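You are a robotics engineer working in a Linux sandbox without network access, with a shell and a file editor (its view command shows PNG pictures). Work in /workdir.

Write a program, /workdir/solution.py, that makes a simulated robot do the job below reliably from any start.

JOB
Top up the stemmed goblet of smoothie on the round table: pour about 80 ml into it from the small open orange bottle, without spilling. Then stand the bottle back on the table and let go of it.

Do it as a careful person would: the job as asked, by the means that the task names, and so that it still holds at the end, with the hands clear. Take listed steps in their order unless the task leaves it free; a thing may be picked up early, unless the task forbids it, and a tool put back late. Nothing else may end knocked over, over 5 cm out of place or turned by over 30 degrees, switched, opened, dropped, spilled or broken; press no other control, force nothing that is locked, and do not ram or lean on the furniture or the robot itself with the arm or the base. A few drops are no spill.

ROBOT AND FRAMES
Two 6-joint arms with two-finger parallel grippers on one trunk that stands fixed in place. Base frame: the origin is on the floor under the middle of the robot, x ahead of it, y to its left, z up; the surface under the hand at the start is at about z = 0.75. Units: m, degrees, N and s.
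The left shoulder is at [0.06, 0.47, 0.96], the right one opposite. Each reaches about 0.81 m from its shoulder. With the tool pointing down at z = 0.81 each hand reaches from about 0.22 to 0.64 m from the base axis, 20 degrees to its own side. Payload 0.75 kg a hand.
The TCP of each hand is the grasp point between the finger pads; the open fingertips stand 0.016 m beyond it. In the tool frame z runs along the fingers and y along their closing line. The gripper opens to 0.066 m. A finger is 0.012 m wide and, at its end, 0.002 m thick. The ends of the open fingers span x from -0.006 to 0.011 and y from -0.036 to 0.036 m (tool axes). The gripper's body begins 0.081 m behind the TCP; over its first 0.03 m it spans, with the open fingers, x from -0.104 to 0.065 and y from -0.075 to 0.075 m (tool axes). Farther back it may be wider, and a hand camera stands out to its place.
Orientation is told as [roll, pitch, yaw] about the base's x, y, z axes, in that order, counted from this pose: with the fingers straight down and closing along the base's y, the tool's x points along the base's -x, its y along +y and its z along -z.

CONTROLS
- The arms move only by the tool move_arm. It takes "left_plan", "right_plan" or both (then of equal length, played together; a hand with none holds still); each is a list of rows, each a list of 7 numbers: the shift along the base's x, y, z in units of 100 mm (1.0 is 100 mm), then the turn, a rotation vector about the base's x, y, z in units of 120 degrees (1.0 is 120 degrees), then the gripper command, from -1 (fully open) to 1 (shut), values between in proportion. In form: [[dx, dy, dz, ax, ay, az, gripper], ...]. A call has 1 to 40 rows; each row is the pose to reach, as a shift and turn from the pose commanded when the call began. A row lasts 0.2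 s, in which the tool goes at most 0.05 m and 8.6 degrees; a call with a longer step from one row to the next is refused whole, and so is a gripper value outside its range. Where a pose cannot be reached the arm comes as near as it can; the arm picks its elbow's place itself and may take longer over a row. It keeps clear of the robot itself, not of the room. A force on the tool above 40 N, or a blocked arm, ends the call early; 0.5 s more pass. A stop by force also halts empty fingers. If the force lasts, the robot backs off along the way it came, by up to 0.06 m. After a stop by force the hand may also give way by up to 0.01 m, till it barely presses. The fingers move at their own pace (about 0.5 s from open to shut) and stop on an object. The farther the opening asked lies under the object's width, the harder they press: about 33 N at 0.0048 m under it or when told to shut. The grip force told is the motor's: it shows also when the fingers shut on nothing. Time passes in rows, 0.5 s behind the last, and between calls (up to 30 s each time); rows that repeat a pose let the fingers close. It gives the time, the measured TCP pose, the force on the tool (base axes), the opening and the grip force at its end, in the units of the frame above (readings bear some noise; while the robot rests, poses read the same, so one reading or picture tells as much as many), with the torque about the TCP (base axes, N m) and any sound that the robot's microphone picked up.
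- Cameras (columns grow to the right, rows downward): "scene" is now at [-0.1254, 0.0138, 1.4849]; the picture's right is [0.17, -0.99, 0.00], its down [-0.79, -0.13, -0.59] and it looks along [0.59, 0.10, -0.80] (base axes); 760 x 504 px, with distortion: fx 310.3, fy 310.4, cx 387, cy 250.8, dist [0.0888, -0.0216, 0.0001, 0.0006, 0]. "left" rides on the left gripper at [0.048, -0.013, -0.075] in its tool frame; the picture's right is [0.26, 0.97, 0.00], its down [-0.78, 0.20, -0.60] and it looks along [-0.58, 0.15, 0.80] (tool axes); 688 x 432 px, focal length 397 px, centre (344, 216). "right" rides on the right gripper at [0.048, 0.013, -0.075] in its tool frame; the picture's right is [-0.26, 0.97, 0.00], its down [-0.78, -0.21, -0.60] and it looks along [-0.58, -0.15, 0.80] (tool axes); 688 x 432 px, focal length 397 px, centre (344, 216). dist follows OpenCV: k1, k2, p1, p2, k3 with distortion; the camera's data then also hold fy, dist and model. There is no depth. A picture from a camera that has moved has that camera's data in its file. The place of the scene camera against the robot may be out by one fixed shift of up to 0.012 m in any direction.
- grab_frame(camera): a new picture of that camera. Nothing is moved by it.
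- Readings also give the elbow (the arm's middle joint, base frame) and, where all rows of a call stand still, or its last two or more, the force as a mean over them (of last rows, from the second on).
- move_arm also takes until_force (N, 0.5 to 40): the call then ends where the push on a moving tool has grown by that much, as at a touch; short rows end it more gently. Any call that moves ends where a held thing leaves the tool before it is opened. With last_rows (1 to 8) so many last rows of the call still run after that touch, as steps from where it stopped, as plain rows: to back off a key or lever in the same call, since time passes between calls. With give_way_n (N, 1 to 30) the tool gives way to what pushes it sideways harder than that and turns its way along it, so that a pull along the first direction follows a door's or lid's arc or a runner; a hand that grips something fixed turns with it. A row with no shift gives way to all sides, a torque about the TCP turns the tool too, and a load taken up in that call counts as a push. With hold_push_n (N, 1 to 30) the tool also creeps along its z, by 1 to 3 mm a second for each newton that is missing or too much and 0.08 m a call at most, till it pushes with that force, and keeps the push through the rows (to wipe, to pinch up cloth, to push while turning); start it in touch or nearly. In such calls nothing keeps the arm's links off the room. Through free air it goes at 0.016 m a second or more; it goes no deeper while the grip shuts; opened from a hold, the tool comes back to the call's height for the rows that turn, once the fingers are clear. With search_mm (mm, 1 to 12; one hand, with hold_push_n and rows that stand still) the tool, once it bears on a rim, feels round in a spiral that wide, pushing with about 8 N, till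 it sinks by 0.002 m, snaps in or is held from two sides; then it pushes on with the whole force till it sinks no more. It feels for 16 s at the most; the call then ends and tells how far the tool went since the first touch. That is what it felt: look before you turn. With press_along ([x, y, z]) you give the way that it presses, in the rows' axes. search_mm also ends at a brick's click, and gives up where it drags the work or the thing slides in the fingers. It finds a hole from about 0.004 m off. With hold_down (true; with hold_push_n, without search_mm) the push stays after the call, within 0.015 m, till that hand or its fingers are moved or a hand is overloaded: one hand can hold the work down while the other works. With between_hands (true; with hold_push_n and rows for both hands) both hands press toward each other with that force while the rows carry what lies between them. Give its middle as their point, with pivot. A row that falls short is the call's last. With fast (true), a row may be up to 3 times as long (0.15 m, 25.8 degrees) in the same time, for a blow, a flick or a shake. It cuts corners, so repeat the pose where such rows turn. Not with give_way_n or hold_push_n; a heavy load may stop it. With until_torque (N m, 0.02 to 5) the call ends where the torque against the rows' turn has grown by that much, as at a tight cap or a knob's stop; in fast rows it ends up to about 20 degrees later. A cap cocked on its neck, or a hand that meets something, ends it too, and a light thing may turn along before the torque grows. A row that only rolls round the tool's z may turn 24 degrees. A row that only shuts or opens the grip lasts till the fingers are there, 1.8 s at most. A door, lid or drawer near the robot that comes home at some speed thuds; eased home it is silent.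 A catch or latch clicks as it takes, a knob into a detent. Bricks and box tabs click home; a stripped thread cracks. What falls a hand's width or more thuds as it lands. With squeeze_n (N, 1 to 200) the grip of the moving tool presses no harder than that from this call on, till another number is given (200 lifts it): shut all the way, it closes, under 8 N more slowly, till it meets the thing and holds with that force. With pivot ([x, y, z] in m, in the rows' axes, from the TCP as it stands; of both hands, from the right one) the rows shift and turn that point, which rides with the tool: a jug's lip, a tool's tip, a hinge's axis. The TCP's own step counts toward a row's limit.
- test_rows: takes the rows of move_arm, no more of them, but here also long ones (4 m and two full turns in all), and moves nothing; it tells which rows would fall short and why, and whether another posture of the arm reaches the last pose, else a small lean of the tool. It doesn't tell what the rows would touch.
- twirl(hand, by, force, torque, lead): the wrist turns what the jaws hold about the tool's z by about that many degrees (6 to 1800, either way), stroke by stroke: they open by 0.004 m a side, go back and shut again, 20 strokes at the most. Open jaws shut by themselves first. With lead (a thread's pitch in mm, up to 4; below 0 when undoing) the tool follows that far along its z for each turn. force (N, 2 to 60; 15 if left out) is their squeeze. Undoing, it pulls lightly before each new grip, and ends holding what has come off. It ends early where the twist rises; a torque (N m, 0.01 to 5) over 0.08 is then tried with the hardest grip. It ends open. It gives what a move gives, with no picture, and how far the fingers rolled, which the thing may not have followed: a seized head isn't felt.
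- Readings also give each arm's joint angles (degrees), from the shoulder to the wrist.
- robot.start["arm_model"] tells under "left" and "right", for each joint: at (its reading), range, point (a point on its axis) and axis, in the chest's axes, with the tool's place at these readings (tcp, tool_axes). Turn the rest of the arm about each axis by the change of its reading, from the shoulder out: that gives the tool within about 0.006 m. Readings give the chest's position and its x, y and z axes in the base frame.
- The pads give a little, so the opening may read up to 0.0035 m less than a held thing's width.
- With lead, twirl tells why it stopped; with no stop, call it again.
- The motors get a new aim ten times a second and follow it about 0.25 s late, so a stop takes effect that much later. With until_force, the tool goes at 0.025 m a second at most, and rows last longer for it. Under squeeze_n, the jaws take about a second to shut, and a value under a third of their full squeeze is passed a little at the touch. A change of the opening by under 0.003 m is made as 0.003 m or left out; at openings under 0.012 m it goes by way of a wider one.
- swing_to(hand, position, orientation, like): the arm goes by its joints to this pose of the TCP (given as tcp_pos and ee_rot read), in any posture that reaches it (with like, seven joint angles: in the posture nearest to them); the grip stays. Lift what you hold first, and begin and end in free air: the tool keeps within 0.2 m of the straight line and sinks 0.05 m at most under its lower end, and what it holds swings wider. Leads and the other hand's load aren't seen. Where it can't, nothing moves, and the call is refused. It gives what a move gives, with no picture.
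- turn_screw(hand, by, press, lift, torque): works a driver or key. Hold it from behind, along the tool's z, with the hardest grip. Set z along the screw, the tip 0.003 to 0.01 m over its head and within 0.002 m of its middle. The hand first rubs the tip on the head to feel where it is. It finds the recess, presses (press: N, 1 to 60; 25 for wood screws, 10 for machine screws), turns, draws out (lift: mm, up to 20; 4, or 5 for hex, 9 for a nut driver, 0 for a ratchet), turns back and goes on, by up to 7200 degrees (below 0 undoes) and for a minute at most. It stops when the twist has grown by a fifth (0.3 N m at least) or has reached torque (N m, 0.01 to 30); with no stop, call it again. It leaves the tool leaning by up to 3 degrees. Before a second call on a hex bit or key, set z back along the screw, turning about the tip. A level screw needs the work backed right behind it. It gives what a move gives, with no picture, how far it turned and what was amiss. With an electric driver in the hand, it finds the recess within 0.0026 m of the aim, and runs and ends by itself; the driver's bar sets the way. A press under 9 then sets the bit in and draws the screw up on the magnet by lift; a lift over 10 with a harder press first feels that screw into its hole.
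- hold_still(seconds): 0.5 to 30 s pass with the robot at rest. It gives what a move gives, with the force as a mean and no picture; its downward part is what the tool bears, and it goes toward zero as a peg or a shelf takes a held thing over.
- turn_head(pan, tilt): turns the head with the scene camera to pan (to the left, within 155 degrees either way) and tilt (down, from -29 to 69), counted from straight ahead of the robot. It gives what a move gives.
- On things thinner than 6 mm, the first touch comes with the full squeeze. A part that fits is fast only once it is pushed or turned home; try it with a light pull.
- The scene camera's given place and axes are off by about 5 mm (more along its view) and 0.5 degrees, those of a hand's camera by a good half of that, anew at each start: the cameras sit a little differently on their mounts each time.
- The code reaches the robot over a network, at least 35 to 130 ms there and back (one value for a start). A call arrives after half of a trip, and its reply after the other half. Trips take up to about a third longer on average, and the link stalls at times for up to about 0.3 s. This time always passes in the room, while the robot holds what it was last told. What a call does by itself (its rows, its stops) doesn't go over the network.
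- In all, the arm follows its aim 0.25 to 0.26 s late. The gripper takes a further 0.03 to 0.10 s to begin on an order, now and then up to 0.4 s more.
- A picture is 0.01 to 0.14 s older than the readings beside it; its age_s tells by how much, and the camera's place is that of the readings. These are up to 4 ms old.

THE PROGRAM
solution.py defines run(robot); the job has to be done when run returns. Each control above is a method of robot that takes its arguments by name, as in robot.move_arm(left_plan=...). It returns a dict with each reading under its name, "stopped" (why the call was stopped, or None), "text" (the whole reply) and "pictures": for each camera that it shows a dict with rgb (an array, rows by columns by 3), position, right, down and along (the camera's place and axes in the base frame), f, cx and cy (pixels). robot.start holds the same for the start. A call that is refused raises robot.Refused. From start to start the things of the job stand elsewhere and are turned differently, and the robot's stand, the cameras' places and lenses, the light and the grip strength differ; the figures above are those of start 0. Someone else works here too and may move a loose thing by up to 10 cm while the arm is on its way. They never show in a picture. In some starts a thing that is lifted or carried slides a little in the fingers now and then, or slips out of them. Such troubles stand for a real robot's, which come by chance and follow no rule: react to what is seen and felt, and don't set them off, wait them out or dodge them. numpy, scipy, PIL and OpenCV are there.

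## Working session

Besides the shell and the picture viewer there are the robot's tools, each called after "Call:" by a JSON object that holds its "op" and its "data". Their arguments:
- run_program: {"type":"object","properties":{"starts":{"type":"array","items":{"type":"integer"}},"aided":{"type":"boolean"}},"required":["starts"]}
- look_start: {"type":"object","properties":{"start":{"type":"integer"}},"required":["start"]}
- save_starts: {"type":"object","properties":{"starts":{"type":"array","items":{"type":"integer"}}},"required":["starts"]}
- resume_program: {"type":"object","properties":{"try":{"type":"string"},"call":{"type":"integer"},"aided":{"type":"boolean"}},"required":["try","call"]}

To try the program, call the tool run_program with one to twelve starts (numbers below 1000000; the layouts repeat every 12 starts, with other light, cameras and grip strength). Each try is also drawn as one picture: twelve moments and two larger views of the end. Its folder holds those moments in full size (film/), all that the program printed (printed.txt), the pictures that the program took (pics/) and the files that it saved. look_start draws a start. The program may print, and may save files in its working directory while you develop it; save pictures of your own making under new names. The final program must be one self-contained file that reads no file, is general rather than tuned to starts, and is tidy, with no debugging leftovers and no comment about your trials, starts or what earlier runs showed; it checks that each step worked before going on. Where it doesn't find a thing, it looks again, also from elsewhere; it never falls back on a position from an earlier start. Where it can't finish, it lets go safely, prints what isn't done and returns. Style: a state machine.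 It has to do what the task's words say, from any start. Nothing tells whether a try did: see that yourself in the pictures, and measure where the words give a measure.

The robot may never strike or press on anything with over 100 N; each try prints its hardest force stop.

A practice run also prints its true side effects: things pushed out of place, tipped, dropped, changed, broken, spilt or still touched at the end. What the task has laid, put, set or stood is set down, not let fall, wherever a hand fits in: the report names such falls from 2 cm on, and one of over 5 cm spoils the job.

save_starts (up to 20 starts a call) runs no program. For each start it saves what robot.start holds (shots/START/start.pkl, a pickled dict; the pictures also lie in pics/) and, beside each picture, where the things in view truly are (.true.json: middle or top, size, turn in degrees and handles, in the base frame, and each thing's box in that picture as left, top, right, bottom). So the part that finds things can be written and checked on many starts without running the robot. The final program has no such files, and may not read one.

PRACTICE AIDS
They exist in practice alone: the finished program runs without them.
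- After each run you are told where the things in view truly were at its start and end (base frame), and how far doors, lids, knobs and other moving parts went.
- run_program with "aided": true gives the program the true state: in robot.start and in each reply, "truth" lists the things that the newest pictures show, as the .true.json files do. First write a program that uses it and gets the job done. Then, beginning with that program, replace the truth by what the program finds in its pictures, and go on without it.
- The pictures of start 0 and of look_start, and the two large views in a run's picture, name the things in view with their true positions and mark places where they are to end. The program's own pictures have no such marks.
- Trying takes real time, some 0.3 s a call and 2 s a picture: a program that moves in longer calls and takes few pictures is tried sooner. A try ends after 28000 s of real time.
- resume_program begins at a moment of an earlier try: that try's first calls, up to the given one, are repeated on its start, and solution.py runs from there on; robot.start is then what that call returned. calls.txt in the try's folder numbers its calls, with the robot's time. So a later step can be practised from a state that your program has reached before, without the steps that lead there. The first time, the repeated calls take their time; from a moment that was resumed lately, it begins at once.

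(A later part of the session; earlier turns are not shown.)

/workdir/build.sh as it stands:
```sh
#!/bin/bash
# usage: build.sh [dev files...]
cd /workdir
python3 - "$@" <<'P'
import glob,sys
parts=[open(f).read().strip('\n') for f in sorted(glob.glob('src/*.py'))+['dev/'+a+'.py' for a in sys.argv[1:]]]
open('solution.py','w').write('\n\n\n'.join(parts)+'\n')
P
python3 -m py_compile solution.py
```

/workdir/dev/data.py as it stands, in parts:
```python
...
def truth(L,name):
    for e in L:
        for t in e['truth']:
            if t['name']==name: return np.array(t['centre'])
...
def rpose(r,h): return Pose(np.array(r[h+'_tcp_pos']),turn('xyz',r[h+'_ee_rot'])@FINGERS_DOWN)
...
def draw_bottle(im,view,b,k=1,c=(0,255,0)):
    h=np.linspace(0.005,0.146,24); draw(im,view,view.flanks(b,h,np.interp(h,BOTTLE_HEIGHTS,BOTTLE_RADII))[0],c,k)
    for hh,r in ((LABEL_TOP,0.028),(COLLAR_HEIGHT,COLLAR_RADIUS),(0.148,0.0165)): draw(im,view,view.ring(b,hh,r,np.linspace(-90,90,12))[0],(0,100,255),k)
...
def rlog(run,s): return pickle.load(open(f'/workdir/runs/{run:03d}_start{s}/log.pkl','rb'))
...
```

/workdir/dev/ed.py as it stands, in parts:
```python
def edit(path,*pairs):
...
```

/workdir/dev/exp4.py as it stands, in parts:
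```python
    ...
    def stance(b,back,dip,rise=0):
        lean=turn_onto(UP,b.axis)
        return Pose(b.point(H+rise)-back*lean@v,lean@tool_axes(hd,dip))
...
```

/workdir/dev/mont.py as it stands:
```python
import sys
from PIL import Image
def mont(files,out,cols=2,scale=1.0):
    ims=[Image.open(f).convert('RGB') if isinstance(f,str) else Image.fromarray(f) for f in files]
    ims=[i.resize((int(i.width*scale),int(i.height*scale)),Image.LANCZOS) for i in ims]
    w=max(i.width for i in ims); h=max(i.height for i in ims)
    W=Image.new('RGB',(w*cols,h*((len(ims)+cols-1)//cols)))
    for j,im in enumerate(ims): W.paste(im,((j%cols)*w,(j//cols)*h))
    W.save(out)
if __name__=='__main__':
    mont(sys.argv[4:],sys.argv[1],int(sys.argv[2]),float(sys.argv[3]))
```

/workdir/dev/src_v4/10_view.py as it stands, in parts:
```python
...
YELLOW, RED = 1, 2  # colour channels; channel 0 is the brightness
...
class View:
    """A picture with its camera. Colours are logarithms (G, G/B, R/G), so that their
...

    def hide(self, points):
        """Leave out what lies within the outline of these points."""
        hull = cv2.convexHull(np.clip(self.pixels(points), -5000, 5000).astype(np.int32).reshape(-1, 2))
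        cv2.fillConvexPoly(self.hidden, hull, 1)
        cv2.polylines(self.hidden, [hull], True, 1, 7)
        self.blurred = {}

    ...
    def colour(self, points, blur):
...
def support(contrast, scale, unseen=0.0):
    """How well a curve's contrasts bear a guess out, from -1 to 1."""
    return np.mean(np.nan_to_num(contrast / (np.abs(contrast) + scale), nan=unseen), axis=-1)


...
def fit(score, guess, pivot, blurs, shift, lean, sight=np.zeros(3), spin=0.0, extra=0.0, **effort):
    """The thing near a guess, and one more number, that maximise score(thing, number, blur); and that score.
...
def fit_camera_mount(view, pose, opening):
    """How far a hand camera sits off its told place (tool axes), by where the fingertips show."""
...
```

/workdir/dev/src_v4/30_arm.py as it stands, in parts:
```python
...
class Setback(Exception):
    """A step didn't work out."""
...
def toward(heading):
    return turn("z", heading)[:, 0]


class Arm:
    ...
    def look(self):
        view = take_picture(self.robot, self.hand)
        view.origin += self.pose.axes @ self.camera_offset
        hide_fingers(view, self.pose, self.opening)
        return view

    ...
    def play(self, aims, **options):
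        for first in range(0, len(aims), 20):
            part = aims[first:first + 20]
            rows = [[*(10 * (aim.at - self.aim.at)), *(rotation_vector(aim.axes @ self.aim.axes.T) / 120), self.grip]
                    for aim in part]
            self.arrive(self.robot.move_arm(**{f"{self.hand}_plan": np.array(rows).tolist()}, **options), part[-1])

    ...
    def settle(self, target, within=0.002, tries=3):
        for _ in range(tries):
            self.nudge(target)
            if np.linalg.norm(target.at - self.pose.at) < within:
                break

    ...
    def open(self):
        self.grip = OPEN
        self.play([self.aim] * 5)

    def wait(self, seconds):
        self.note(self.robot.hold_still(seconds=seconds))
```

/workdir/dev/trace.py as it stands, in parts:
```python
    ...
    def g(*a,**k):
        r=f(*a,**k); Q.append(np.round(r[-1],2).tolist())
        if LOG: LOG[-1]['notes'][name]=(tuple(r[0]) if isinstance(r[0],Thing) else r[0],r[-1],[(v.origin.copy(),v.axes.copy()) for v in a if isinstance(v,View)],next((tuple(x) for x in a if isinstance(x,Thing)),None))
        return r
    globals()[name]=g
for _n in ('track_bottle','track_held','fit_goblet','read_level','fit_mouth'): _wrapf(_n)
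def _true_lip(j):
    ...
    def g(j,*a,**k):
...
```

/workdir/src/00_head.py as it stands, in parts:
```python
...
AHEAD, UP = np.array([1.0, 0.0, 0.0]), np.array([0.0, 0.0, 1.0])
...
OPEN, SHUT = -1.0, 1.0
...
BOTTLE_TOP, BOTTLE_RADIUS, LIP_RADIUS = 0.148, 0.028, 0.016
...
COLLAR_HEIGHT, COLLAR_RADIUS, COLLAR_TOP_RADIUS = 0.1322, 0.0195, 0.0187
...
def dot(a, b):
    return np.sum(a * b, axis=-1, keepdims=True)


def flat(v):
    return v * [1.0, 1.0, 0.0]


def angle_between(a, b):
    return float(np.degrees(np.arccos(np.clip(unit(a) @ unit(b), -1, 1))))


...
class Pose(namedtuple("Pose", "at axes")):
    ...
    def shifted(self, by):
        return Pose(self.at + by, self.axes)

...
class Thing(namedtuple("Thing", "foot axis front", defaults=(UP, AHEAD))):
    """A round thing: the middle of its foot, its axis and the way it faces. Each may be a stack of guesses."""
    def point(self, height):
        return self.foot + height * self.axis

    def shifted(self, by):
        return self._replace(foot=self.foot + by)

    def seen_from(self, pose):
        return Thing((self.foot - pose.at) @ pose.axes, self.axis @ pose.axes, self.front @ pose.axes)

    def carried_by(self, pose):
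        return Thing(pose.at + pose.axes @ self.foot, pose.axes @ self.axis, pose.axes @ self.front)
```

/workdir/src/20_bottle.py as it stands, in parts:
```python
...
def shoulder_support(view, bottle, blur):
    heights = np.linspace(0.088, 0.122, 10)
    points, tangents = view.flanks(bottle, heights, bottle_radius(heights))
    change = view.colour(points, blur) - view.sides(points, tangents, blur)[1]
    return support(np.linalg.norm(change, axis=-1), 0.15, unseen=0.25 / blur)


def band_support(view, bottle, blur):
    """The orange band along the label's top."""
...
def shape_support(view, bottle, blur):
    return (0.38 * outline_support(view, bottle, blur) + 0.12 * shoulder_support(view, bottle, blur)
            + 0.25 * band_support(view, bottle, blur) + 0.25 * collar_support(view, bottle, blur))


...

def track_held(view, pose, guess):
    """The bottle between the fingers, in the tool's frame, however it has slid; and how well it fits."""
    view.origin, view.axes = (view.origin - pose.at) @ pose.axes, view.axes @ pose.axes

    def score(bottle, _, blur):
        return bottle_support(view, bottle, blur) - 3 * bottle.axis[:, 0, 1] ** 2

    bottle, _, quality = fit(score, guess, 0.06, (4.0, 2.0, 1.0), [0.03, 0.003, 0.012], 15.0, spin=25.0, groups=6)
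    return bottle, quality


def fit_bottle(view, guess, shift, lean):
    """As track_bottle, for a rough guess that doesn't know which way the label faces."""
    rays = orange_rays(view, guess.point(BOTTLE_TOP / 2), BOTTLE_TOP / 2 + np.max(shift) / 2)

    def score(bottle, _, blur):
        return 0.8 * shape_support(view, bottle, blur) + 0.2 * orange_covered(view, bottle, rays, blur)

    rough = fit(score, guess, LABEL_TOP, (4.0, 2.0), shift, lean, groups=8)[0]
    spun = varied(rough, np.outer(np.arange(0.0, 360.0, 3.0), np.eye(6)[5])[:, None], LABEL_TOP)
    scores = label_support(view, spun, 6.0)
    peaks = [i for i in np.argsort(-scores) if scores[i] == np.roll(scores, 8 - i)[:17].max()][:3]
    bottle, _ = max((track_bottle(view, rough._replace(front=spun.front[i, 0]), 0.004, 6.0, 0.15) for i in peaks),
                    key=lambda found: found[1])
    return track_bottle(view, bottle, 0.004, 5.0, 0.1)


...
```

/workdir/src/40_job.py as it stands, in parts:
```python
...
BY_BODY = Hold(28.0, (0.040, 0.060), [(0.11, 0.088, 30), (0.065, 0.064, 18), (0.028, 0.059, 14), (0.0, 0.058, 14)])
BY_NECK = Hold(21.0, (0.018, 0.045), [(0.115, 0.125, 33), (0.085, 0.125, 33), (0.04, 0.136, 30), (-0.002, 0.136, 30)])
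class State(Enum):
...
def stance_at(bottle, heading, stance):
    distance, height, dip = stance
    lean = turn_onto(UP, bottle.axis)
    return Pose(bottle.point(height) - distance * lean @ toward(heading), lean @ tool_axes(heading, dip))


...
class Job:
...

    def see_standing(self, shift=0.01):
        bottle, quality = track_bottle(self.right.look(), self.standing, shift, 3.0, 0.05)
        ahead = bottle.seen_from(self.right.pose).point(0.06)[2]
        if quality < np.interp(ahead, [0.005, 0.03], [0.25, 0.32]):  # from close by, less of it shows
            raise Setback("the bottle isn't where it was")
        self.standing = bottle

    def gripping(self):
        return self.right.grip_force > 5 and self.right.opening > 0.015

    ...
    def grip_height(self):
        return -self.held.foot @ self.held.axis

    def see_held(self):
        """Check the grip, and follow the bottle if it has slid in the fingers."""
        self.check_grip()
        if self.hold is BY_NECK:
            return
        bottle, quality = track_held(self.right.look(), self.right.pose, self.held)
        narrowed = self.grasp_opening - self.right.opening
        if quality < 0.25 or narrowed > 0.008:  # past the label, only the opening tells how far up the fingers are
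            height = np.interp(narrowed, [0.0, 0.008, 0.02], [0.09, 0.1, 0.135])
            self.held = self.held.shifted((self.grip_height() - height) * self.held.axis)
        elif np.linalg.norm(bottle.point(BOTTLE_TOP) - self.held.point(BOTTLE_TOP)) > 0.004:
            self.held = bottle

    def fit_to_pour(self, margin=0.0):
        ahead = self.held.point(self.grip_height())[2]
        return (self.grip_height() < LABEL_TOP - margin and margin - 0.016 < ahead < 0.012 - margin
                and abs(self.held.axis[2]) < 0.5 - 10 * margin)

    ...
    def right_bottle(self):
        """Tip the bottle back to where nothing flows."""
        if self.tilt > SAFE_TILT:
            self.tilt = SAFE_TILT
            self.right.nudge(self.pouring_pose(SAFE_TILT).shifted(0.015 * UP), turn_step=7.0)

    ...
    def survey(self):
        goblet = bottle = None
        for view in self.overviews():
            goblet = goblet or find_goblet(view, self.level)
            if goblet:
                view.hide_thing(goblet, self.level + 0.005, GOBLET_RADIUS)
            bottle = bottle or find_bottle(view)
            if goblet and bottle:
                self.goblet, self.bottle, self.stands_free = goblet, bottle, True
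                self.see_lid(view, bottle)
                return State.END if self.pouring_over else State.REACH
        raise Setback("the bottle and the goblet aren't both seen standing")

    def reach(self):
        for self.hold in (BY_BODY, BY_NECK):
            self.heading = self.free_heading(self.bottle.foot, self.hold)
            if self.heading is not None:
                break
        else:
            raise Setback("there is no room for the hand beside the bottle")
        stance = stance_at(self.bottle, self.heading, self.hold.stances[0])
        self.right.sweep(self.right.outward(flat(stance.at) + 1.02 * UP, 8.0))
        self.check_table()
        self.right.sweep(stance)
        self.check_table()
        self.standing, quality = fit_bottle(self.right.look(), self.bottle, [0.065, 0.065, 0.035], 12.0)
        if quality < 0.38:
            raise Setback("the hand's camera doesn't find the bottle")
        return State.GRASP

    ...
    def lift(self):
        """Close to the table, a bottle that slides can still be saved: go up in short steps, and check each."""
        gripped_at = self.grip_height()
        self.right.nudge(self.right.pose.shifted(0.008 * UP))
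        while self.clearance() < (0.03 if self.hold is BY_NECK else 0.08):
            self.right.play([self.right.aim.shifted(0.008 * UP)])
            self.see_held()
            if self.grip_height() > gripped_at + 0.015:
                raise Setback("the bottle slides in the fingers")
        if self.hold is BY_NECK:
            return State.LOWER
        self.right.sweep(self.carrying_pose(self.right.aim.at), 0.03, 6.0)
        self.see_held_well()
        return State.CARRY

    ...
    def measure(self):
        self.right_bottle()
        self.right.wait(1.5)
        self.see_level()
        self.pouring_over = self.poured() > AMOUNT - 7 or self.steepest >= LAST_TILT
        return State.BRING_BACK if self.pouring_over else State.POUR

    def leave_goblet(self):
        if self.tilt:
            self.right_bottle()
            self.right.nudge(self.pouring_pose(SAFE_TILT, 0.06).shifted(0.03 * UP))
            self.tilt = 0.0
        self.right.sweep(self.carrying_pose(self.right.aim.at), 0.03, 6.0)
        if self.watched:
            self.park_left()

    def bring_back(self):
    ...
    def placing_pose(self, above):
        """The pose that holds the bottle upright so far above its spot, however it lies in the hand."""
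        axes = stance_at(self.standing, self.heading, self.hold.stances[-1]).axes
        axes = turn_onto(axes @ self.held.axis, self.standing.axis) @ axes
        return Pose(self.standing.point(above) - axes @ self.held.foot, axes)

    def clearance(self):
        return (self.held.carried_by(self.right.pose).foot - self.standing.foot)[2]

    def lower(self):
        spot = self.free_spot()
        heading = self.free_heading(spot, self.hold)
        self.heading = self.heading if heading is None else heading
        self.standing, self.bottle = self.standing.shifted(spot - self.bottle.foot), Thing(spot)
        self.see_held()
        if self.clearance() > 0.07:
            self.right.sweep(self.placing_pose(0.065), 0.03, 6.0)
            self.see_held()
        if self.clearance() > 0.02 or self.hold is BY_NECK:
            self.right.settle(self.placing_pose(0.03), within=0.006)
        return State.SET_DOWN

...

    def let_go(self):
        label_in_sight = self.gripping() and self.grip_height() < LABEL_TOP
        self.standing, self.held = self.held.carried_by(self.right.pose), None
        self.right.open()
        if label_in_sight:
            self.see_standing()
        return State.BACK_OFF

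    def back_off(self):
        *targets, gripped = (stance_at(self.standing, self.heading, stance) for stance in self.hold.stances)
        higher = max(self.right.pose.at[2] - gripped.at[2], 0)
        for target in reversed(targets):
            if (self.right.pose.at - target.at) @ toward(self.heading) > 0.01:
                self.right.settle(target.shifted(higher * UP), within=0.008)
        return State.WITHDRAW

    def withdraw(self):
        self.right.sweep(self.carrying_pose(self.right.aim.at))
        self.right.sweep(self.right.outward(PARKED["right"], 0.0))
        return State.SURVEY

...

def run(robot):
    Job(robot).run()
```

View /tmp/a.png

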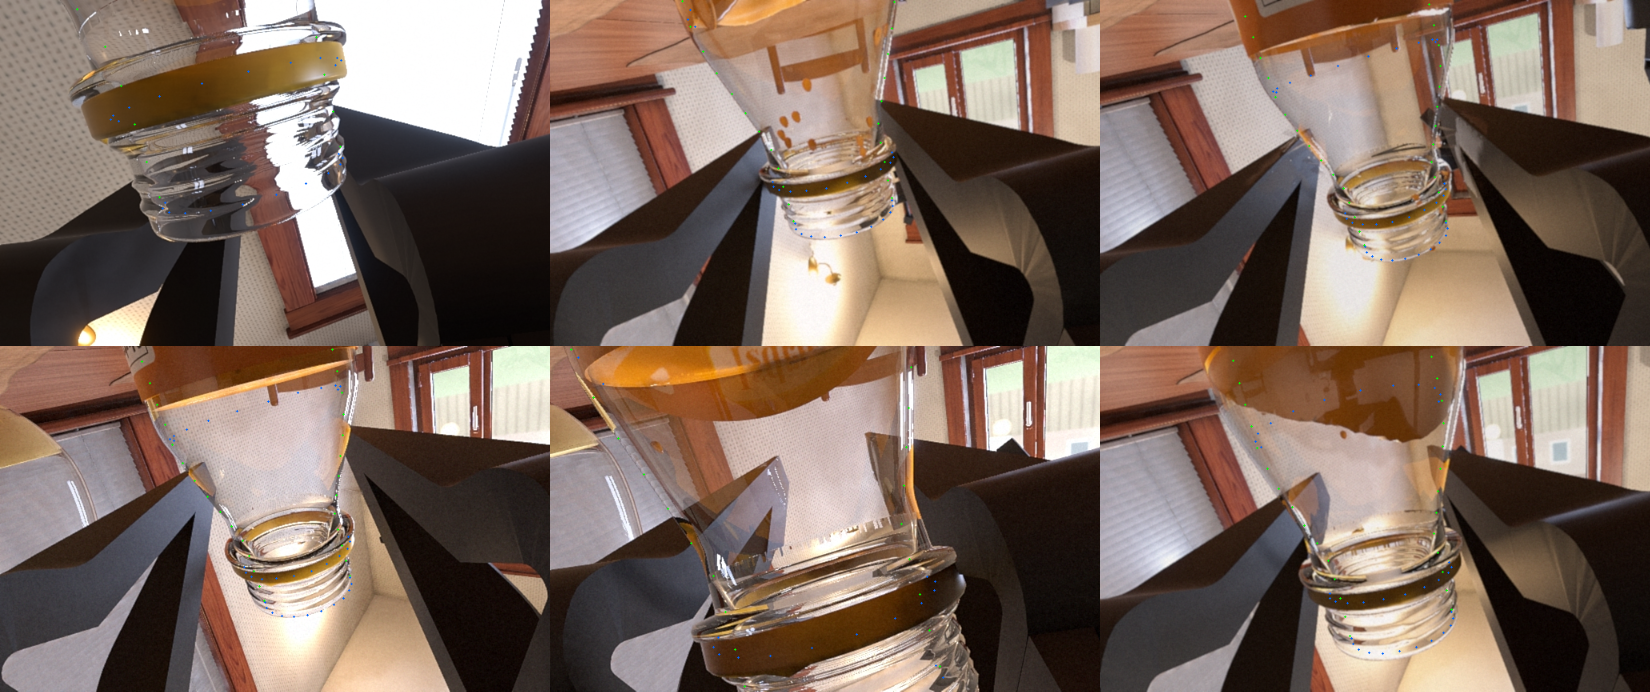

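```bash
cd /workdir/dev && cat > n3.py <<'P'
from data import *
def neck3(view,bottle,blur,a=60,ins=.0014,out=.0036):
    ring = view.ring(bottle, COLLAR_HEIGHT, COLLAR_TOP_RADIUS, np.linspace(-a, a, 20))[0]
    below, low, high, above = (view.colour(ring + rise * bottle.axis, blur)[..., YELLOW] for rise in (-out, -ins, ins, out))
    return support(np.minimum(low - below, high - above), 0.2)
V=[]
for run,s,e in pickle.load(open('/tmp/neck.pkl','rb')):
    if s==44 or e['r']['clock']==90.6: continue
    pose=rpose(e['r'],'right'); v=View(e['pic']); L=rlog(run,s); e0=L[0]
    off=fit_camera_mount(View(e0['pic']),rpose(e0['r'],'right'),e0['r']['right_opening'])[0]
    v.origin+=pose.axes@off
    v.origin, v.axes = (v.origin - pose.at) @ pose.axes, v.axes @ pose.axes
    st=[Thing(*x['notes']['job']['standing']) for x in L if x['tag']=='grasp' and x['r']['clock']<e['r']['clock'] and 'job' in x['notes']][-1]
    V.append((run,s,e,pose,v,st))
print('true lean 23 1 1 0 25 11, clearance - 0 0 0 0 0')
for name,sc in dict(
   a=lambda v,b,blur:.7*neck3(v,b,blur)+.3*shoulder_support(v,b,blur),
   b=lambda v,b,blur:.5*neck3(v,b,blur)+.2*shoulder_support(v,b,blur)+.3*band_support(v,b,blur),
   c=lambda v,b,blur:.5*neck3(v,b,blur)+.5*shape_support(v,b,blur),
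   d=lambda v,b,blur:.5*neck3(v,b,blur,68,.0012,.003)+.2*shoulder_support(v,b,blur)+.3*band_support(v,b,blur),
   e=lambda v,b,blur:.5*neck3(v,b,blur,68,.001,.003)+.5*shape_support(v,b,blur),
   f=lambda v,b,blur:.7*neck3(v,b,blur,68,.001,.003)+.3*shoulder_support(v,b,blur),
   ).items():
  o=[]
  for run,s,e,pose,v,st in V:
    ax=np.array([-np.cos(.25),0,-np.sin(.25)]); h=np.interp(.051-e['r']['right_opening'],[0.0, 0.008, 0.02], [0.09, 0.1, 0.135]); g=Thing(-h*ax,ax,np.array([0,1.,0]))
    b,_,q=fit(lambda b,_,blur:sc(v,b,blur)-3*b.axis[:,0,1]**2,g,COLLAR_HEIGHT,(4.,2.),[.03,.003,.05],30.,groups=8)
    w=b.carried_by(pose)
    o.append('q%.2f %s lean %.0f cl %.0f'%(q,(b.point(COLLAR_HEIGHT)[::2]*1000).astype(int),angle_between(w.axis,st.axis),(w.foot-st.foot)[2]*1000))
  print(name,*o,sep=' | ')
P
python3 n3.py
```

```text
true lean 23 1 1 0 25 11, clearance - 0 0 0 0 0
a | q0.55 [ 27 -19] lean 29 cl 173 | q0.64 [-12  11] lean 5 cl 4 | q0.63 [-41  25] lean 11 cl 20 | q0.68 [-32   9] lean 9 cl 11 | q0.65 [ -5 -36] lean 29 cl 14 | q0.63 [-25  -4] lean 19 cl 21
b | q0.41 [ 27 -19] lean 28 cl 173 | q0.49 [-12  12] lean 5 cl 4 | q0.49 [-22   9] lean 5 cl 2 | q0.57 [-26   4] lean 6 cl 4 | q0.47 [  0 -39] lean 29 cl 11 | q0.50 [-20  -6] lean 17 cl 16
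c | q0.41 [ 28 -21] lean 25 cl 169 | q0.48 [-19  20] lean 6 cl 9 | q0.48 [-29  14] lean 9 cl 10 | q0.54 [-28   6] lean 8 cl 7 | q0.38 [ -3 -37] lean 29 cl 13 | q0.47 [-21  -6] lean 19 cl 17
d | q0.38 [ 28 -20] lean 23 cl 167 | q0.49 [-12  11] lean 6 cl 4 | q0.50 [-23   9] lean 7 cl 4 | q0.57 [-26   4] lean 7 cl 5 | q0.40 [  0 -39] lean 29 cl 10 | q0.51 [-20  -6] lean 18 cl 16
e | q0.38 [ 29 -21] lean 22 cl 166 | q0.48 [-12  12] lean 6 cl 4 | q0.51 [-29  14] lean 10 cl 10 | q0.56 [-28   6] lean 8 cl 7 | q0.31 [  1 -40] lean 29 cl 9 | q0.49 [-21  -7] lean 20 cl 18
f | q0.53 [ 28 -21] lean 24 cl 167 | q0.66 [-12  11] lean 5 cl 4 | q0.66 [-28  14] lean 9 cl 9 | q0.70 [-33   9] lean 11 cl 12 | q0.56 [  1 -40] lean 29 cl 9 | q0.64 [-14 -11] lean 16 cl 9
```

```bash
cd /workdir/dev && python3 - <<'P'
from ed import edit
edit('../src/10_view.py',
('''    def hide(self, points):''','''    def relate_to(self, pose):
        """Count places in a tool's frame from now on."""
        self.origin, self.axes = (self.origin - pose.at) @ pose.axes, self.axes @ pose.axes

    def hide(self, points):'''))
edit('../src/20_bottle.py',
(('def track_held(','def fit_bottle('),
'''def neck_support(view, bottle, blur):
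    """The bottle's top from close by, where the collar shows as a broad band."""
    ring = view.ring(bottle, COLLAR_HEIGHT, COLLAR_TOP_RADIUS, np.linspace(-60, 60, 20))[0]
    below, low, high, above = (view.colour(ring + rise * bottle.axis, blur)[..., YELLOW]
                               for rise in (-0.0036, -0.0014, 0.0014, 0.0036))
    return (0.5 * support(np.minimum(low - below, high - above), 0.2)
            + 0.2 * shoulder_support(view, bottle, blur) + 0.3 * band_support(view, bottle, blur))


def between_fingers(view, evidence):
    """A score for a bottle in the tool's frame, where the fingers keep it from leaning sideways."""
    return lambda bottle, _, blur: evidence(view, bottle, blur) - 3 * bottle.axis[:, 0, 1] ** 2


def track_held(view, guess):
    """The bottle with its label between the fingers, however it has slid; and how well it fits."""
    bottle, _, quality = fit(between_fingers(view, bottle_support), guess, 0.06, (4.0, 2.0, 1.0),
                             [0.03, 0.003, 0.012], 15.0, spin=25.0, groups=6)
    return bottle, quality


def track_neck(view, guess):
    """As track_held, for a bottle that has slid past its label."""
    bottle, _, quality = fit(between_fingers(view, neck_support), guess, COLLAR_HEIGHT, (4.0, 2.0),
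                             [0.03, 0.003, 0.05], 30.0, groups=8)
    return bottle, quality


'''))
edit('../src/40_job.py',
(('    def see_standing(self','        bottle, quality = track_bottle'),
'''    def find_standing(self, guess):
        """Look the bottle over from the outermost stance."""
        self.standing, quality = fit_bottle(self.right.look(), guess, [0.065, 0.065, 0.035], 12.0)
        self.stands_free = quality > 0.36
        if not self.stands_free:
            raise Setback("the hand's camera doesn't find the bottle standing")

    def see_standing(self, shift=0.01):
'''),
(('        bottle, quality = track_held(self.right.look()','    def fit_to_pour'),
'''        view = self.right.look()
        view.relate_to(self.right.pose)
        bottle, quality = track_held(view, self.held)
        narrowed = self.grasp_opening - self.right.opening
        if quality < 0.25 or narrowed > 0.008:  # past the label, the opening tells roughly how far up the fingers are
            height = np.interp(narrowed, [0.0, 0.008, 0.02], [0.09, 0.1, 0.135])
            guess = self.held.shifted((self.grip_height() - height) * self.held.axis)
            bottle, quality = track_neck(view, guess)
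            self.held = bottle if quality > 0.35 else guess
        elif np.linalg.norm(bottle.point(BOTTLE_TOP) - self.held.point(BOTTLE_TOP)) > 0.004:
            self.held = bottle

'''),
("                self.goblet, self.bottle, self.stands_free = goblet, bottle, True\n","                self.goblet, self.bottle = goblet, bottle\n"),
("        raise Setback(\"the bottle and the goblet aren't","        self.stands_free &= bool(bottle)\n        raise Setback(\"the bottle and the goblet aren't"),
(("        self.standing, quality = fit_bottle(self.right.look(), self.bottle","        return State.GRASP"),"        self.find_standing(self.bottle)\n"),
("(0.03 if self.hold is BY_NECK else 0.08)","(0.022 if self.hold is BY_NECK else 0.08)"),
("""        if self.clearance() > 0.02 or self.hold is BY_NECK:
            self.right.settle(self.placing_pose(0.03), within=0.006)
""","""        lean = angle_between(self.held.carried_by(self.right.pose).axis, self.standing.axis)
        if self.clearance() > 0.02 or lean > 18 or self.hold is BY_NECK:
            self.right.settle(self.placing_pose(0.025), within=0.006)
"""),
(("    def let_go(self):","    def withdraw(self):"),
'''    def let_go(self):
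        self.standing = self.standing.shifted(flat(self.right.pose.at - self.standing.point(self.grip_height())))
        self.held = None
        self.right.open()
        return State.BACK_OFF

    def back_off(self):
        outermost, *inner, gripped = (stance_at(self.standing, self.heading, stance) for stance in self.hold.stances)
        higher = max(self.right.pose.at[2] - gripped.at[2], 0)
        for target in reversed(inner):
            if (self.right.pose.at - target.at) @ toward(self.heading) > 0.01:
                self.right.settle(target.shifted(higher * UP), within=0.008)
        self.right.settle(outermost, within=0.008)
        self.find_standing(self.standing)
        return State.WITHDRAW

'''),
(("        self.right_bottle()\n        self.right.wait(0.5)","\n\ndef run(robot)"),
'''        self.right_bottle()
        self.right.wait(0.5)  # for a second reading of the grip
        if self.failed in (State.LIFT, State.LOWER):
            if self.gripping():
                return State.LOWER if self.hold is BY_BODY else State.SET_DOWN
            if self.clearance() < 0.12:
                return State.LET_GO
        self.leave_goblet()
        if self.gripping():
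            return State.CARRY if self.fit_to_pour(0.003) and not self.pouring_over else State.BRING_BACK
        print("The bottle has slipped out of the hand.")
        self.held = None
        self.right.open()
        return State.WITHDRAW
'''),
)
edit('../src/30_arm.py',
("""        self.play([self.aim] * 5)
""","""        self.play([self.aim] * 5)
        if self.opening < 0.06:
            raise Setback("the fingers didn't open")
"""))
edit('trace.py',("'track_held',","'track_held','track_neck',"))
P
sed -n '/def lower/,$p' ../src/40_job.py
```

```text
    def lower(self):
        spot = self.free_spot()
        heading = self.free_heading(spot, self.hold)
        self.heading = self.heading if heading is None else heading
        self.standing, self.bottle = self.standing.shifted(spot - self.bottle.foot), Thing(spot)
        self.see_held()
        if self.clearance() > 0.07:
            self.right.sweep(self.placing_pose(0.065), 0.03, 6.0)
            self.see_held()
        lean = angle_between(self.held.carried_by(self.right.pose).axis, self.standing.axis)
        if self.clearance() > 0.02 or lean > 18 or self.hold is BY_NECK:
            self.right.settle(self.placing_pose(0.025), within=0.006)
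        return State.SET_DOWN

    def set_down(self):
        """Aim lower and lower, till the hand no longer follows."""
        lowest = stance_at(self.standing, self.heading, self.hold.stances[-1]).at[2] - 0.025
        self.right.nudge(self.right.pose.shifted(-0.005 * UP))
        stalls = 0
        while stalls < (2 if self.clearance() < 0.012 else 3):
            before = self.right.pose.at[2]
            self.right.play([self.right.aim.shifted(-0.005 * UP)])
            self.check_grip()
            stalls = stalls + 1 if before - self.right.pose.at[2] < 0.002 else 0
            if self.right.pose.at[2] < lowest:
                raise Setback("the table isn't felt under the bottle")
        self.right.play([self.right.aim.shifted(0.006 * UP)])
        return State.LET_GO

    def let_go(self):
        self.standing = self.standing.shifted(flat(self.right.pose.at - self.standing.point(self.grip_height())))
        self.held = None
        self.right.open()
        return State.BACK_OFF

    def back_off(self):
        outermost, *inner, gripped = (stance_at(self.standing, self.heading, stance) for stance in self.hold.stances)
        higher = max(self.right.pose.at[2] - gripped.at[2], 0)
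        for target in reversed(inner):
            if (self.right.pose.at - target.at) @ toward(self.heading) > 0.01:
                self.right.settle(target.shifted(higher * UP), within=0.008)
        self.right.settle(outermost, within=0.008)
        self.find_standing(self.standing)
        return State.WITHDRAW

    def withdraw(self):
        self.right.sweep(self.carrying_pose(self.right.aim.at))
        self.right.sweep(self.right.outward(PARKED["right"], 0.0))
        return State.SURVEY

    def recover(self):
        """Get clear after a setback, and take the job up again from a state that is known."""
        self.pouring_over |= self.setbacks >= MOST_SETBACKS
        if self.failed in (State.PREPARE, State.SURVEY, State.WITHDRAW):
            return State.END if self.pouring_over else State.PREPARE
        if self.failed in (State.REACH, State.BACK_OFF):
            return State.WITHDRAW
        if self.failed in (State.GRASP, State.LET_GO):
            self.right.open()
            return State.BACK_OFF
        if self.failed is State.SET_DOWN:
            return State.LET_GO
        self.right_bottle()
        self.right.wait(0.5)  # for a second reading of the grip
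        if self.failed in (State.LIFT, State.LOWER):
            if self.gripping():
                return State.LOWER if self.hold is BY_BODY else State.SET_DOWN
            if self.clearance() < 0.12:
                return State.LET_GO
        self.leave_goblet()
        if self.gripping():
            return State.CARRY if self.fit_to_pour(0.003) and not self.pouring_over else State.BRING_BACK
        print("The bottle has slipped out of the hand.")
        self.held = None
        self.right.open()
        return State.WITHDRAW


def run(robot):
    Job(robot).run()
```

```bash
cd /workdir/dev && cat > drop.py <<'P'
# ---- development only: loosen the grip during the lift
DROPS=[0.038,0.05,0.058,0.044,0.066]
_sh=Job.see_held
def _see_held(j):
    R=j.right; T=lambda:(j.robot.truth['smoothie bottle']['centre'],j.robot.truth['smoothie bottle']['tilt'])
    if j.robot.tag=='lift' and DROPS and j.clearance()>DROPS[0]:
        c=j.clearance(); DROPS.pop(0); R.grip=1-2*(R.opening+.004)/.066; R.play([R.aim]*2); R.grip=SHUT; R.play([R.aim]*4)
        j.pouring_over=not DROPS
        print('drop %.0f'%(c*1000),R.opening,T())
    _sh(j)
    if j.robot.tag=='lower': print('  est lean %.0f clear %.0f'%(angle_between(j.held.carried_by(R.pose).axis,j.standing.axis),j.clearance()*1000))
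Job.see_held=_see_held
_lg=Job.let_go
def _let_go(j):
    T=lambda:(j.robot.truth['smoothie bottle']['centre'],j.robot.truth['smoothie bottle']['tilt'])
    a=T(); r=_lg(j); print('  let go',a,T()); return r
Job.let_go=_let_go
P
cd ..; ./build.sh spy trace drop
```

```text
(no output)
```

Call:
{"op": "run_program", "data": {"starts": [45,37,2,41], "aided": true}}

```text
start 45: the program ran to its end; ended at 329 s after 220 calls; force stops 0; side effects: none; picture: runs/037_start45/film.png
truly, at the start (base frame, m): smoothie bottle middle [0.412, -0.03, 0.824], turned 164.0 degrees; goblet middle [0.604, -0.041, 0.837], turned 12.0 degrees; lid middle [0.38, 0.18, 0.757], turned -90.0 degrees
truly, at the end (base frame, m): smoothie bottle middle [0.426, -0.026, 0.824], turned 153.0 degrees; goblet middle [0.604, -0.041, 0.837], turned 12.0 degrees; placemat middle [0.751, 0.421, 0.752], its own corners [[0.515, 0.589, 0.753], [0.509, 0.273, 0.755], [0.972, 0.262, 0.756], [0.978, 0.577, 0.751]], 100% lying open; lid middle [0.38, 0.18, 0.757], turned -90.0 degrees
drop 42 0.0442 ([0.412, -0.031, 0.824], 0)
drop 71 0.0381 ([0.412, -0.032, 0.824], 0)
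LIFT: the bottle slides in the fingers
  est lean 9 clear 8
  let go ([0.414, -0.029, 0.825], 2) ([0.413, -0.032, 0.824], 0)
drop 61 0.0301 ([0.416, -0.03, 0.825], 2)
LIFT: the bottle slides in the fingers
  est lean 8 clear 14
  let go ([0.419, -0.029, 0.825], 2) ([0.419, -0.031, 0.824], 0)
drop 45 0.0451 ([0.419, -0.03, 0.824], 1)
LIFT: the bottle slides in the fingers
  est lean 12 clear 10
  let go ([0.419, -0.03, 0.824], 1) ([0.42, -0.03, 0.824], 0)
drop 74 0.033 ([0.425, -0.025, 0.824], 1)
LIFT: the bottle slides in the fingers
  est lean 7 clear 10
  let go ([0.426, -0.024, 0.824], 2) ([0.426, -0.026, 0.824], 0)
Poured about 0 ml.
Not done: the goblet should have got 80 ml.

start 37: the program ran to its end; ended at 378 s after 240 calls; force stops 0; side effects: none; picture: runs/037_start37/film.png
truly, at the start (base frame, m): smoothie bottle middle [0.346, 0.039, 0.824], turned 55.0 degrees; goblet middle [0.655, -0.119, 0.837], turned 84.0 degrees; lid middle [0.38, 0.23, 0.757], turned -90.0 degrees
truly, at the end (base frame, m): smoothie bottle middle [0.328, 0.044, 0.824], turned 48.0 degrees; goblet middle [0.655, -0.119, 0.837], turned 84.0 degrees; lid middle [0.38, 0.23, 0.757], turned -90.0 degrees; placemat middle [0.751, 0.47, 0.752], its own corners [[0.515, 0.639, 0.753], [0.509, 0.323, 0.755], [0.972, 0.311, 0.756], [0.978, 0.627, 0.751]], 100% lying open
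drop 42 0.0469 ([0.343, 0.039, 0.824], 1)
LIFT: the bottle slides in the fingers
  est lean 0 clear -4
  let go ([0.344, 0.041, 0.824], 1) ([0.343, 0.04, 0.824], 0)
drop 55 0.0392 ([0.338, 0.039, 0.824], 0)
LIFT: the bottle slides in the fingers
  est lean 4 clear 6
  let go ([0.34, 0.04, 0.824], 1) ([0.339, 0.04, 0.824], 0)
drop 64 0.0326 ([0.334, 0.04, 0.824], 0)
LIFT: the bottle slides in the fingers
  est lean 12 clear 18
  let go ([0.335, 0.043, 0.825], 2) ([0.334, 0.041, 0.824], 0)
drop 44 0.0429 ([0.331, 0.041, 0.824], 1)
LIFT: the bottle slides in the fingers
  est lean 7 clear -2
  let go ([0.332, 0.044, 0.824], 1) ([0.331, 0.042, 0.824], 0)
drop 67 0.0325 ([0.327, 0.044, 0.824], 0)
LIFT: the bottle slides in the fingers
  est lean 8 clear 16
  let go ([0.329, 0.046, 0.824], 1) ([0.328, 0.044, 0.824], 0)
Poured about 0 ml.
Not done: the goblet should have got 80 ml.

start 2: the program ran to its end; ended at 273 s after 141 calls; force stops 0; side effects: bottle mango tipped; spilled 144 ml or g; spilled 17 ml, which were soaked up; something was spilt; picture: runs/037_start2/film.png
truly, at the start (base frame, m): smoothie bottle middle [0.312, -0.076, 0.824], turned -94.0 degrees; goblet middle [0.526, -0.167, 0.837], turned 176.0 degrees
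truly, at the end (base frame, m): smoothie bottle middle [0.293, -0.165, 0.777], turned 1.0 degrees; goblet middle [0.526, -0.167, 0.837], turned 176.0 degrees; placemat middle [0.651, 0.42, 0.752], its own corners [[0.415, 0.589, 0.753], [0.409, 0.273, 0.755], [0.872, 0.261, 0.756], [0.878, 0.577, 0.751]], 100% lying open
drop 41 0.0476 ([0.314, -0.076, 0.824], 0)
LIFT: the bottle slides in the fingers
  est lean 21 clear 29
!! set_down move_arm stopped in row 1 (right hand): the held thing left the tool; the commanded pose is now the measured one []
SET_DOWN: the right arm didn't get there: stopped in row 1 (right hand): the held thing left the tool; the commanded pose is now the measured one
  let go ([0.304, -0.121, 0.824], 32) ([0.296, -0.143, 0.814], 53)
BACK_OFF: the hand's camera doesn't find the bottle standing
REACH: the hand's camera doesn't find the bottle standing
REACH: the hand's camera doesn't find the bottle standing
SURVEY: the bottle and the goblet aren't both seen standing
!! reach move_arm None [('right hand out of reach, approached as far as the arm can', "row 3 (row 3: the arm would meet the robot's body; short by 0.005 m and 1.0 degrees)")]
REACH: the right arm didn't get there: right hand out of reach, approached as far as the arm can
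!! reach move_arm None [('right hand out of reach, approached as far as the arm can', 'row 4 (row 4: joint 3 at its end (1 is at the shoulder); short by 0.025 m and 4.0 degrees)')]
REACH: the right arm didn't get there: right hand out of reach, approached as far as the arm can
!! withdraw move_arm None [('right hand out of reach, approached as far as the arm can', "row 3 (row 3: the arm can't take that pose from this posture; short by 0.007 m and 1.0 degrees)")]
WITHDRAW: the right arm didn't get there: right hand out of reach, approached as far as the arm can
SURVEY: the bottle and the goblet aren't both seen standing
Poured about 0 ml.
Not done: the goblet should have got 80 ml.
Not done: the bottle wasn't seen standing free on the table.

start 41: the program ran to its end; ended at 476 s after 293 calls; force stops 0; side effects: none; picture: runs/037_start41/film.png
truly, at the start (base frame, m): smoothie bottle middle [0.261, -0.064, 0.824], turned -139.0 degrees; goblet middle [0.516, -0.091, 0.837], turned 155.0 degrees; lid middle [0.28, 0.18, 0.757], turned -90.0 degrees
truly, at the end (base frame, m): smoothie bottle middle [0.259, -0.058, 0.824], turned -140.0 degrees; goblet middle [0.516, -0.091, 0.837], turned 155.0 degrees; placemat middle [0.651, 0.42, 0.752], its own corners [[0.415, 0.589, 0.753], [0.409, 0.273, 0.755], [0.872, 0.261, 0.756], [0.878, 0.577, 0.751]], 100% lying open
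LIFT: the bottle isn't in the hand
  est lean 10 clear 3
  let go ([0.259, -0.06, 0.825], 3) ([0.257, -0.057, 0.824], 0)
drop 40 0.0486 ([0.258, -0.056, 0.824], 1)
LIFT: the bottle slides in the fingers
  est lean 7 clear 2
  let go ([0.258, -0.055, 0.824], 1) ([0.259, -0.056, 0.824], 0)
drop 54 0.0393 ([0.258, -0.053, 0.824], 0)
LIFT: the bottle slides in the fingers
  est lean 4 clear -1
  let go ([0.26, -0.052, 0.824], 1) ([0.26, -0.053, 0.824], 0)
LIFT: the bottle slides in the fingers
  est lean 8 clear 3
  let go ([0.259, -0.047, 0.825], 2) ([0.258, -0.045, 0.824], 0)
drop 62 0.0328 ([0.259, -0.042, 0.824], 0)
LIFT: the bottle slides in the fingers
  est lean 4 clear 2
  let go ([0.259, -0.041, 0.824], 0) ([0.259, -0.042, 0.824], 0)
drop 45 0.0442 ([0.259, -0.041, 0.824], 0)
LIFT: the bottle slides in the fingers
  est lean 4 clear -1
  let go ([0.259, -0.039, 0.824], 1) ([0.259, -0.04, 0.824], 0)
drop 72 0.0257 ([0.262, -0.058, 0.825], 2)
LIFT: the bottle slides in the fingers
  est lean 0 clear -6
  let go ([0.261, -0.057, 0.824], 1) ([0.259, -0.058, 0.824], 0)
Poured about 0 ml.
Not done: the goblet should have got 80 ml.
```

```bash
cd /workdir/dev && cat > n4.py <<'P'
from data import *
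V=[]
for run,s in [(37,45),(37,37),(37,2),(37,41),(36,3),(36,32),(36,8),(34,3),(35,45),(33,25)]:
    L=rlog(run,s); e0=L[0]
    off=fit_camera_mount(View(e0['pic']),rpose(e0['r'],'right'),e0['r']['right_opening'])[0]
    prev=None; g=None
    for e in L:
        if e['cam']!='right' or 'job' not in e['notes']: continue
        j=e['notes']['job']; pose=rpose(e['r'],'right')
        if e['tag']=='grasp': st=Thing(*j['standing']); prev=st.seen_from(pose); g=(pose.at[2],e['r']['right_opening']); done=False; continue
        if not j['held']: continue
        t=next((t for t in e['truth'] or [] if 'bottle' in t['name']),None)
        if run==35: t=dict(centre=[0,0,.824 if e['r']['clock']!=154.2 else .848],tilt=25 if e['r']['clock']>155 else 0)
        if t and e['tag'] in('lift','lower') and not done:
            slid=pose.at[2]-g[0]-(t['centre'][2]-.824)
            if slid>.018 and t['centre'][2]<.83:
                V.append(dict(run=run,s=s,clock=e['r']['clock'],pic=e['pic'],off=off,pose=pose,op=e['r']['right_opening'],op0=g[1],st=st,prev=prev,slid=slid,tilt=t['tilt'],notes={k:(v[0],v[1]) for k,v in e['notes'].items() if k!='job'}))
                done=-np.dot(j['held'][0],j['held'][1])>.075
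        prev=Thing(*j['held'])
pickle.dump([{k:(tuple(v) if isinstance(v,tuple) else v) for k,v in c.items()} for c in V],open('/tmp/drops.pkl','wb'))
ims=[]
for c in V:
    print(c['run'],c['s'],c['clock'],'true h %.0f'%((c['slid']-c['prev'].foot@c['prev'].axis)*1000),'tilt',c['tilt'],'op %.1f narrowed %.1f'%(c['op']*1000,(c['op0']-c['op'])*1000),*['| %s q%.2f h%.0f lean %.0f cz %.0f'%(k[6:],q,-1000*np.dot(b[0],b[1]),angle_between(c['pose'].axes@b[1],c['st'].axis),1000*Thing(*b).point(COLLAR_HEIGHT)[2]) for k,(b,q) in c['notes'].items()])
    if c['run']==37 and c['op']>.042:
        v=View(c['pic']); v.origin+=c['pose'].axes@c['off']; v.relate_to(c['pose']); im=np.array(c['pic']['rgb']); draw_bottle(im,v,Thing(*list(c['notes'].values())[-1][0])); ims.append(cv2.resize(im,None,fx=.7,fy=.7))
mont(ims,'/tmp/a.png',4,1)
P
python3 n4.py
```

```text
37 45 60.9 true h 107 tilt 0 op 44.2 narrowed 6.7 | held q0.26 h39 lean 5 cz -29
37 45 65.8 true h 95 tilt 0 op 38.1 narrowed 12.8 | held q0.29 h19 lean 2 cz -29 | neck q0.48 h111 lean 9 cz -0
37 45 146.5 true h 137 tilt 2 op 30.1 narrowed 20.8 | held q0.25 h80 lean 4 cz -17 | neck q0.45 h121 lean 8 cz 18
37 45 217.6 true h 105 tilt 1 op 45.1 narrowed 5.8 | held q0.26 h54 lean 7 cz -3
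37 45 220.2 true h 110 tilt 2 op 39.7 narrowed 11.2 | held q0.30 h47 lean 6 cz 7 | neck q0.52 h105 lean 11 cz -6
37 45 301.8 true h 136 tilt 1 op 33.0 narrowed 17.9 | held q0.30 h27 lean 3 cz -23 | neck q0.49 h131 lean 9 cz 34
37 37 55.5 true h 101 tilt 1 op 46.9 narrowed 4.0 | held q0.23 h43 lean 15 cz 11 | neck q0.54 h90 lean 11 cz 0
37 37 129.7 true h 110 tilt 0 op 39.2 narrowed 10.6 | held q0.26 h60 lean 2 cz -16 | neck q0.51 h105 lean 1 cz 1
37 37 206.6 true h 121 tilt 0 op 32.6 narrowed 16.8 | held q0.26 h76 lean 2 cz -21 | neck q0.49 h109 lean 11 cz 22
37 37 276.3 true h 106 tilt 1 op 42.9 narrowed 7.7 | held q0.24 h57 lean 3 cz -11 | neck q0.49 h98 lean 9 cz 1
37 37 350.5 true h 122 tilt 0 op 32.5 narrowed 17.4 | held q0.25 h70 lean 9 cz -18 | neck q0.47 h108 lean 4 cz 29
37 2 54.6 true h 101 tilt 0 op 47.6 narrowed 2.3 | held q0.24 h87 lean 16 cz -28 | neck q0.49 h83 lean 13 cz 7
37 41 107.6 true h 97 tilt 1 op 48.6 narrowed 1.6 | held q0.24 h71 lean 3 cz -14 | neck q0.43 h97 lean 7 cz -7
37 41 176.1 true h 111 tilt 0 op 39.3 narrowed 10.1 | held q0.26 h65 lean 3 cz -9 | neck q0.50 h112 lean 4 cz -4
37 41 237.4 true h 79 tilt 7 op 49.1 narrowed 0.3 | held q0.41 h78 lean 8 cz -19
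37 41 309.6 true h 121 tilt 0 op 32.8 narrowed 16.6 | held q0.23 h74 lean 16 cz 13 | neck q0.43 h119 lean 5 cz 4
37 41 376.3 true h 103 tilt 0 op 44.2 narrowed 5.5 | held q0.25 h58 lean 2 cz -18 | neck q0.47 h104 lean 4 cz -8
37 41 449.5 true h 129 tilt 2 op 25.7 narrowed 23.7 | held q0.22 h67 lean 3 cz -11 | neck q0.30 h112 lean 22 cz 1
36 3 46.0 true h 88 tilt 5 op 50.0 narrowed -0.4 | held q0.33 h88 lean 6 cz -14
36 3 109.4 true h 124 tilt 11 op 34.0 narrowed 14.8 | held q0.26 h68 lean 9 cz -27
36 32 97.4 true h 79 tilt 4 op 49.3 narrowed 0.4 | held q0.36 h80 lean 3 cz -17
34 3 43.3 true h 76 tilt 3 op 50.0 narrowed 0.0 | held q0.34 h70 lean 4 cz -17
34 3 317.5 true h 80 tilt 0 op 50.8 narrowed -0.4 | held q0.38 h81 lean 1 cz -9
35 45 47.6 true h 83 tilt 0 op 51.2 narrowed 0.0 | held q0.41 h84 lean 0 cz -7
35 45 100.4 true h 82 tilt 0 op 51.2 narrowed 0.0 | held q0.42 h82 lean 2 cz -8
35 45 159.7 true h 117 tilt 25 op 26.9 narrowed 24.0 | held q0.29 h61 lean 4 cz -23
33 25 37.9 true h 81 tilt 11 op 53.2 narrowed -2.2 | held q0.36 h83 lean 12 cz -23
```

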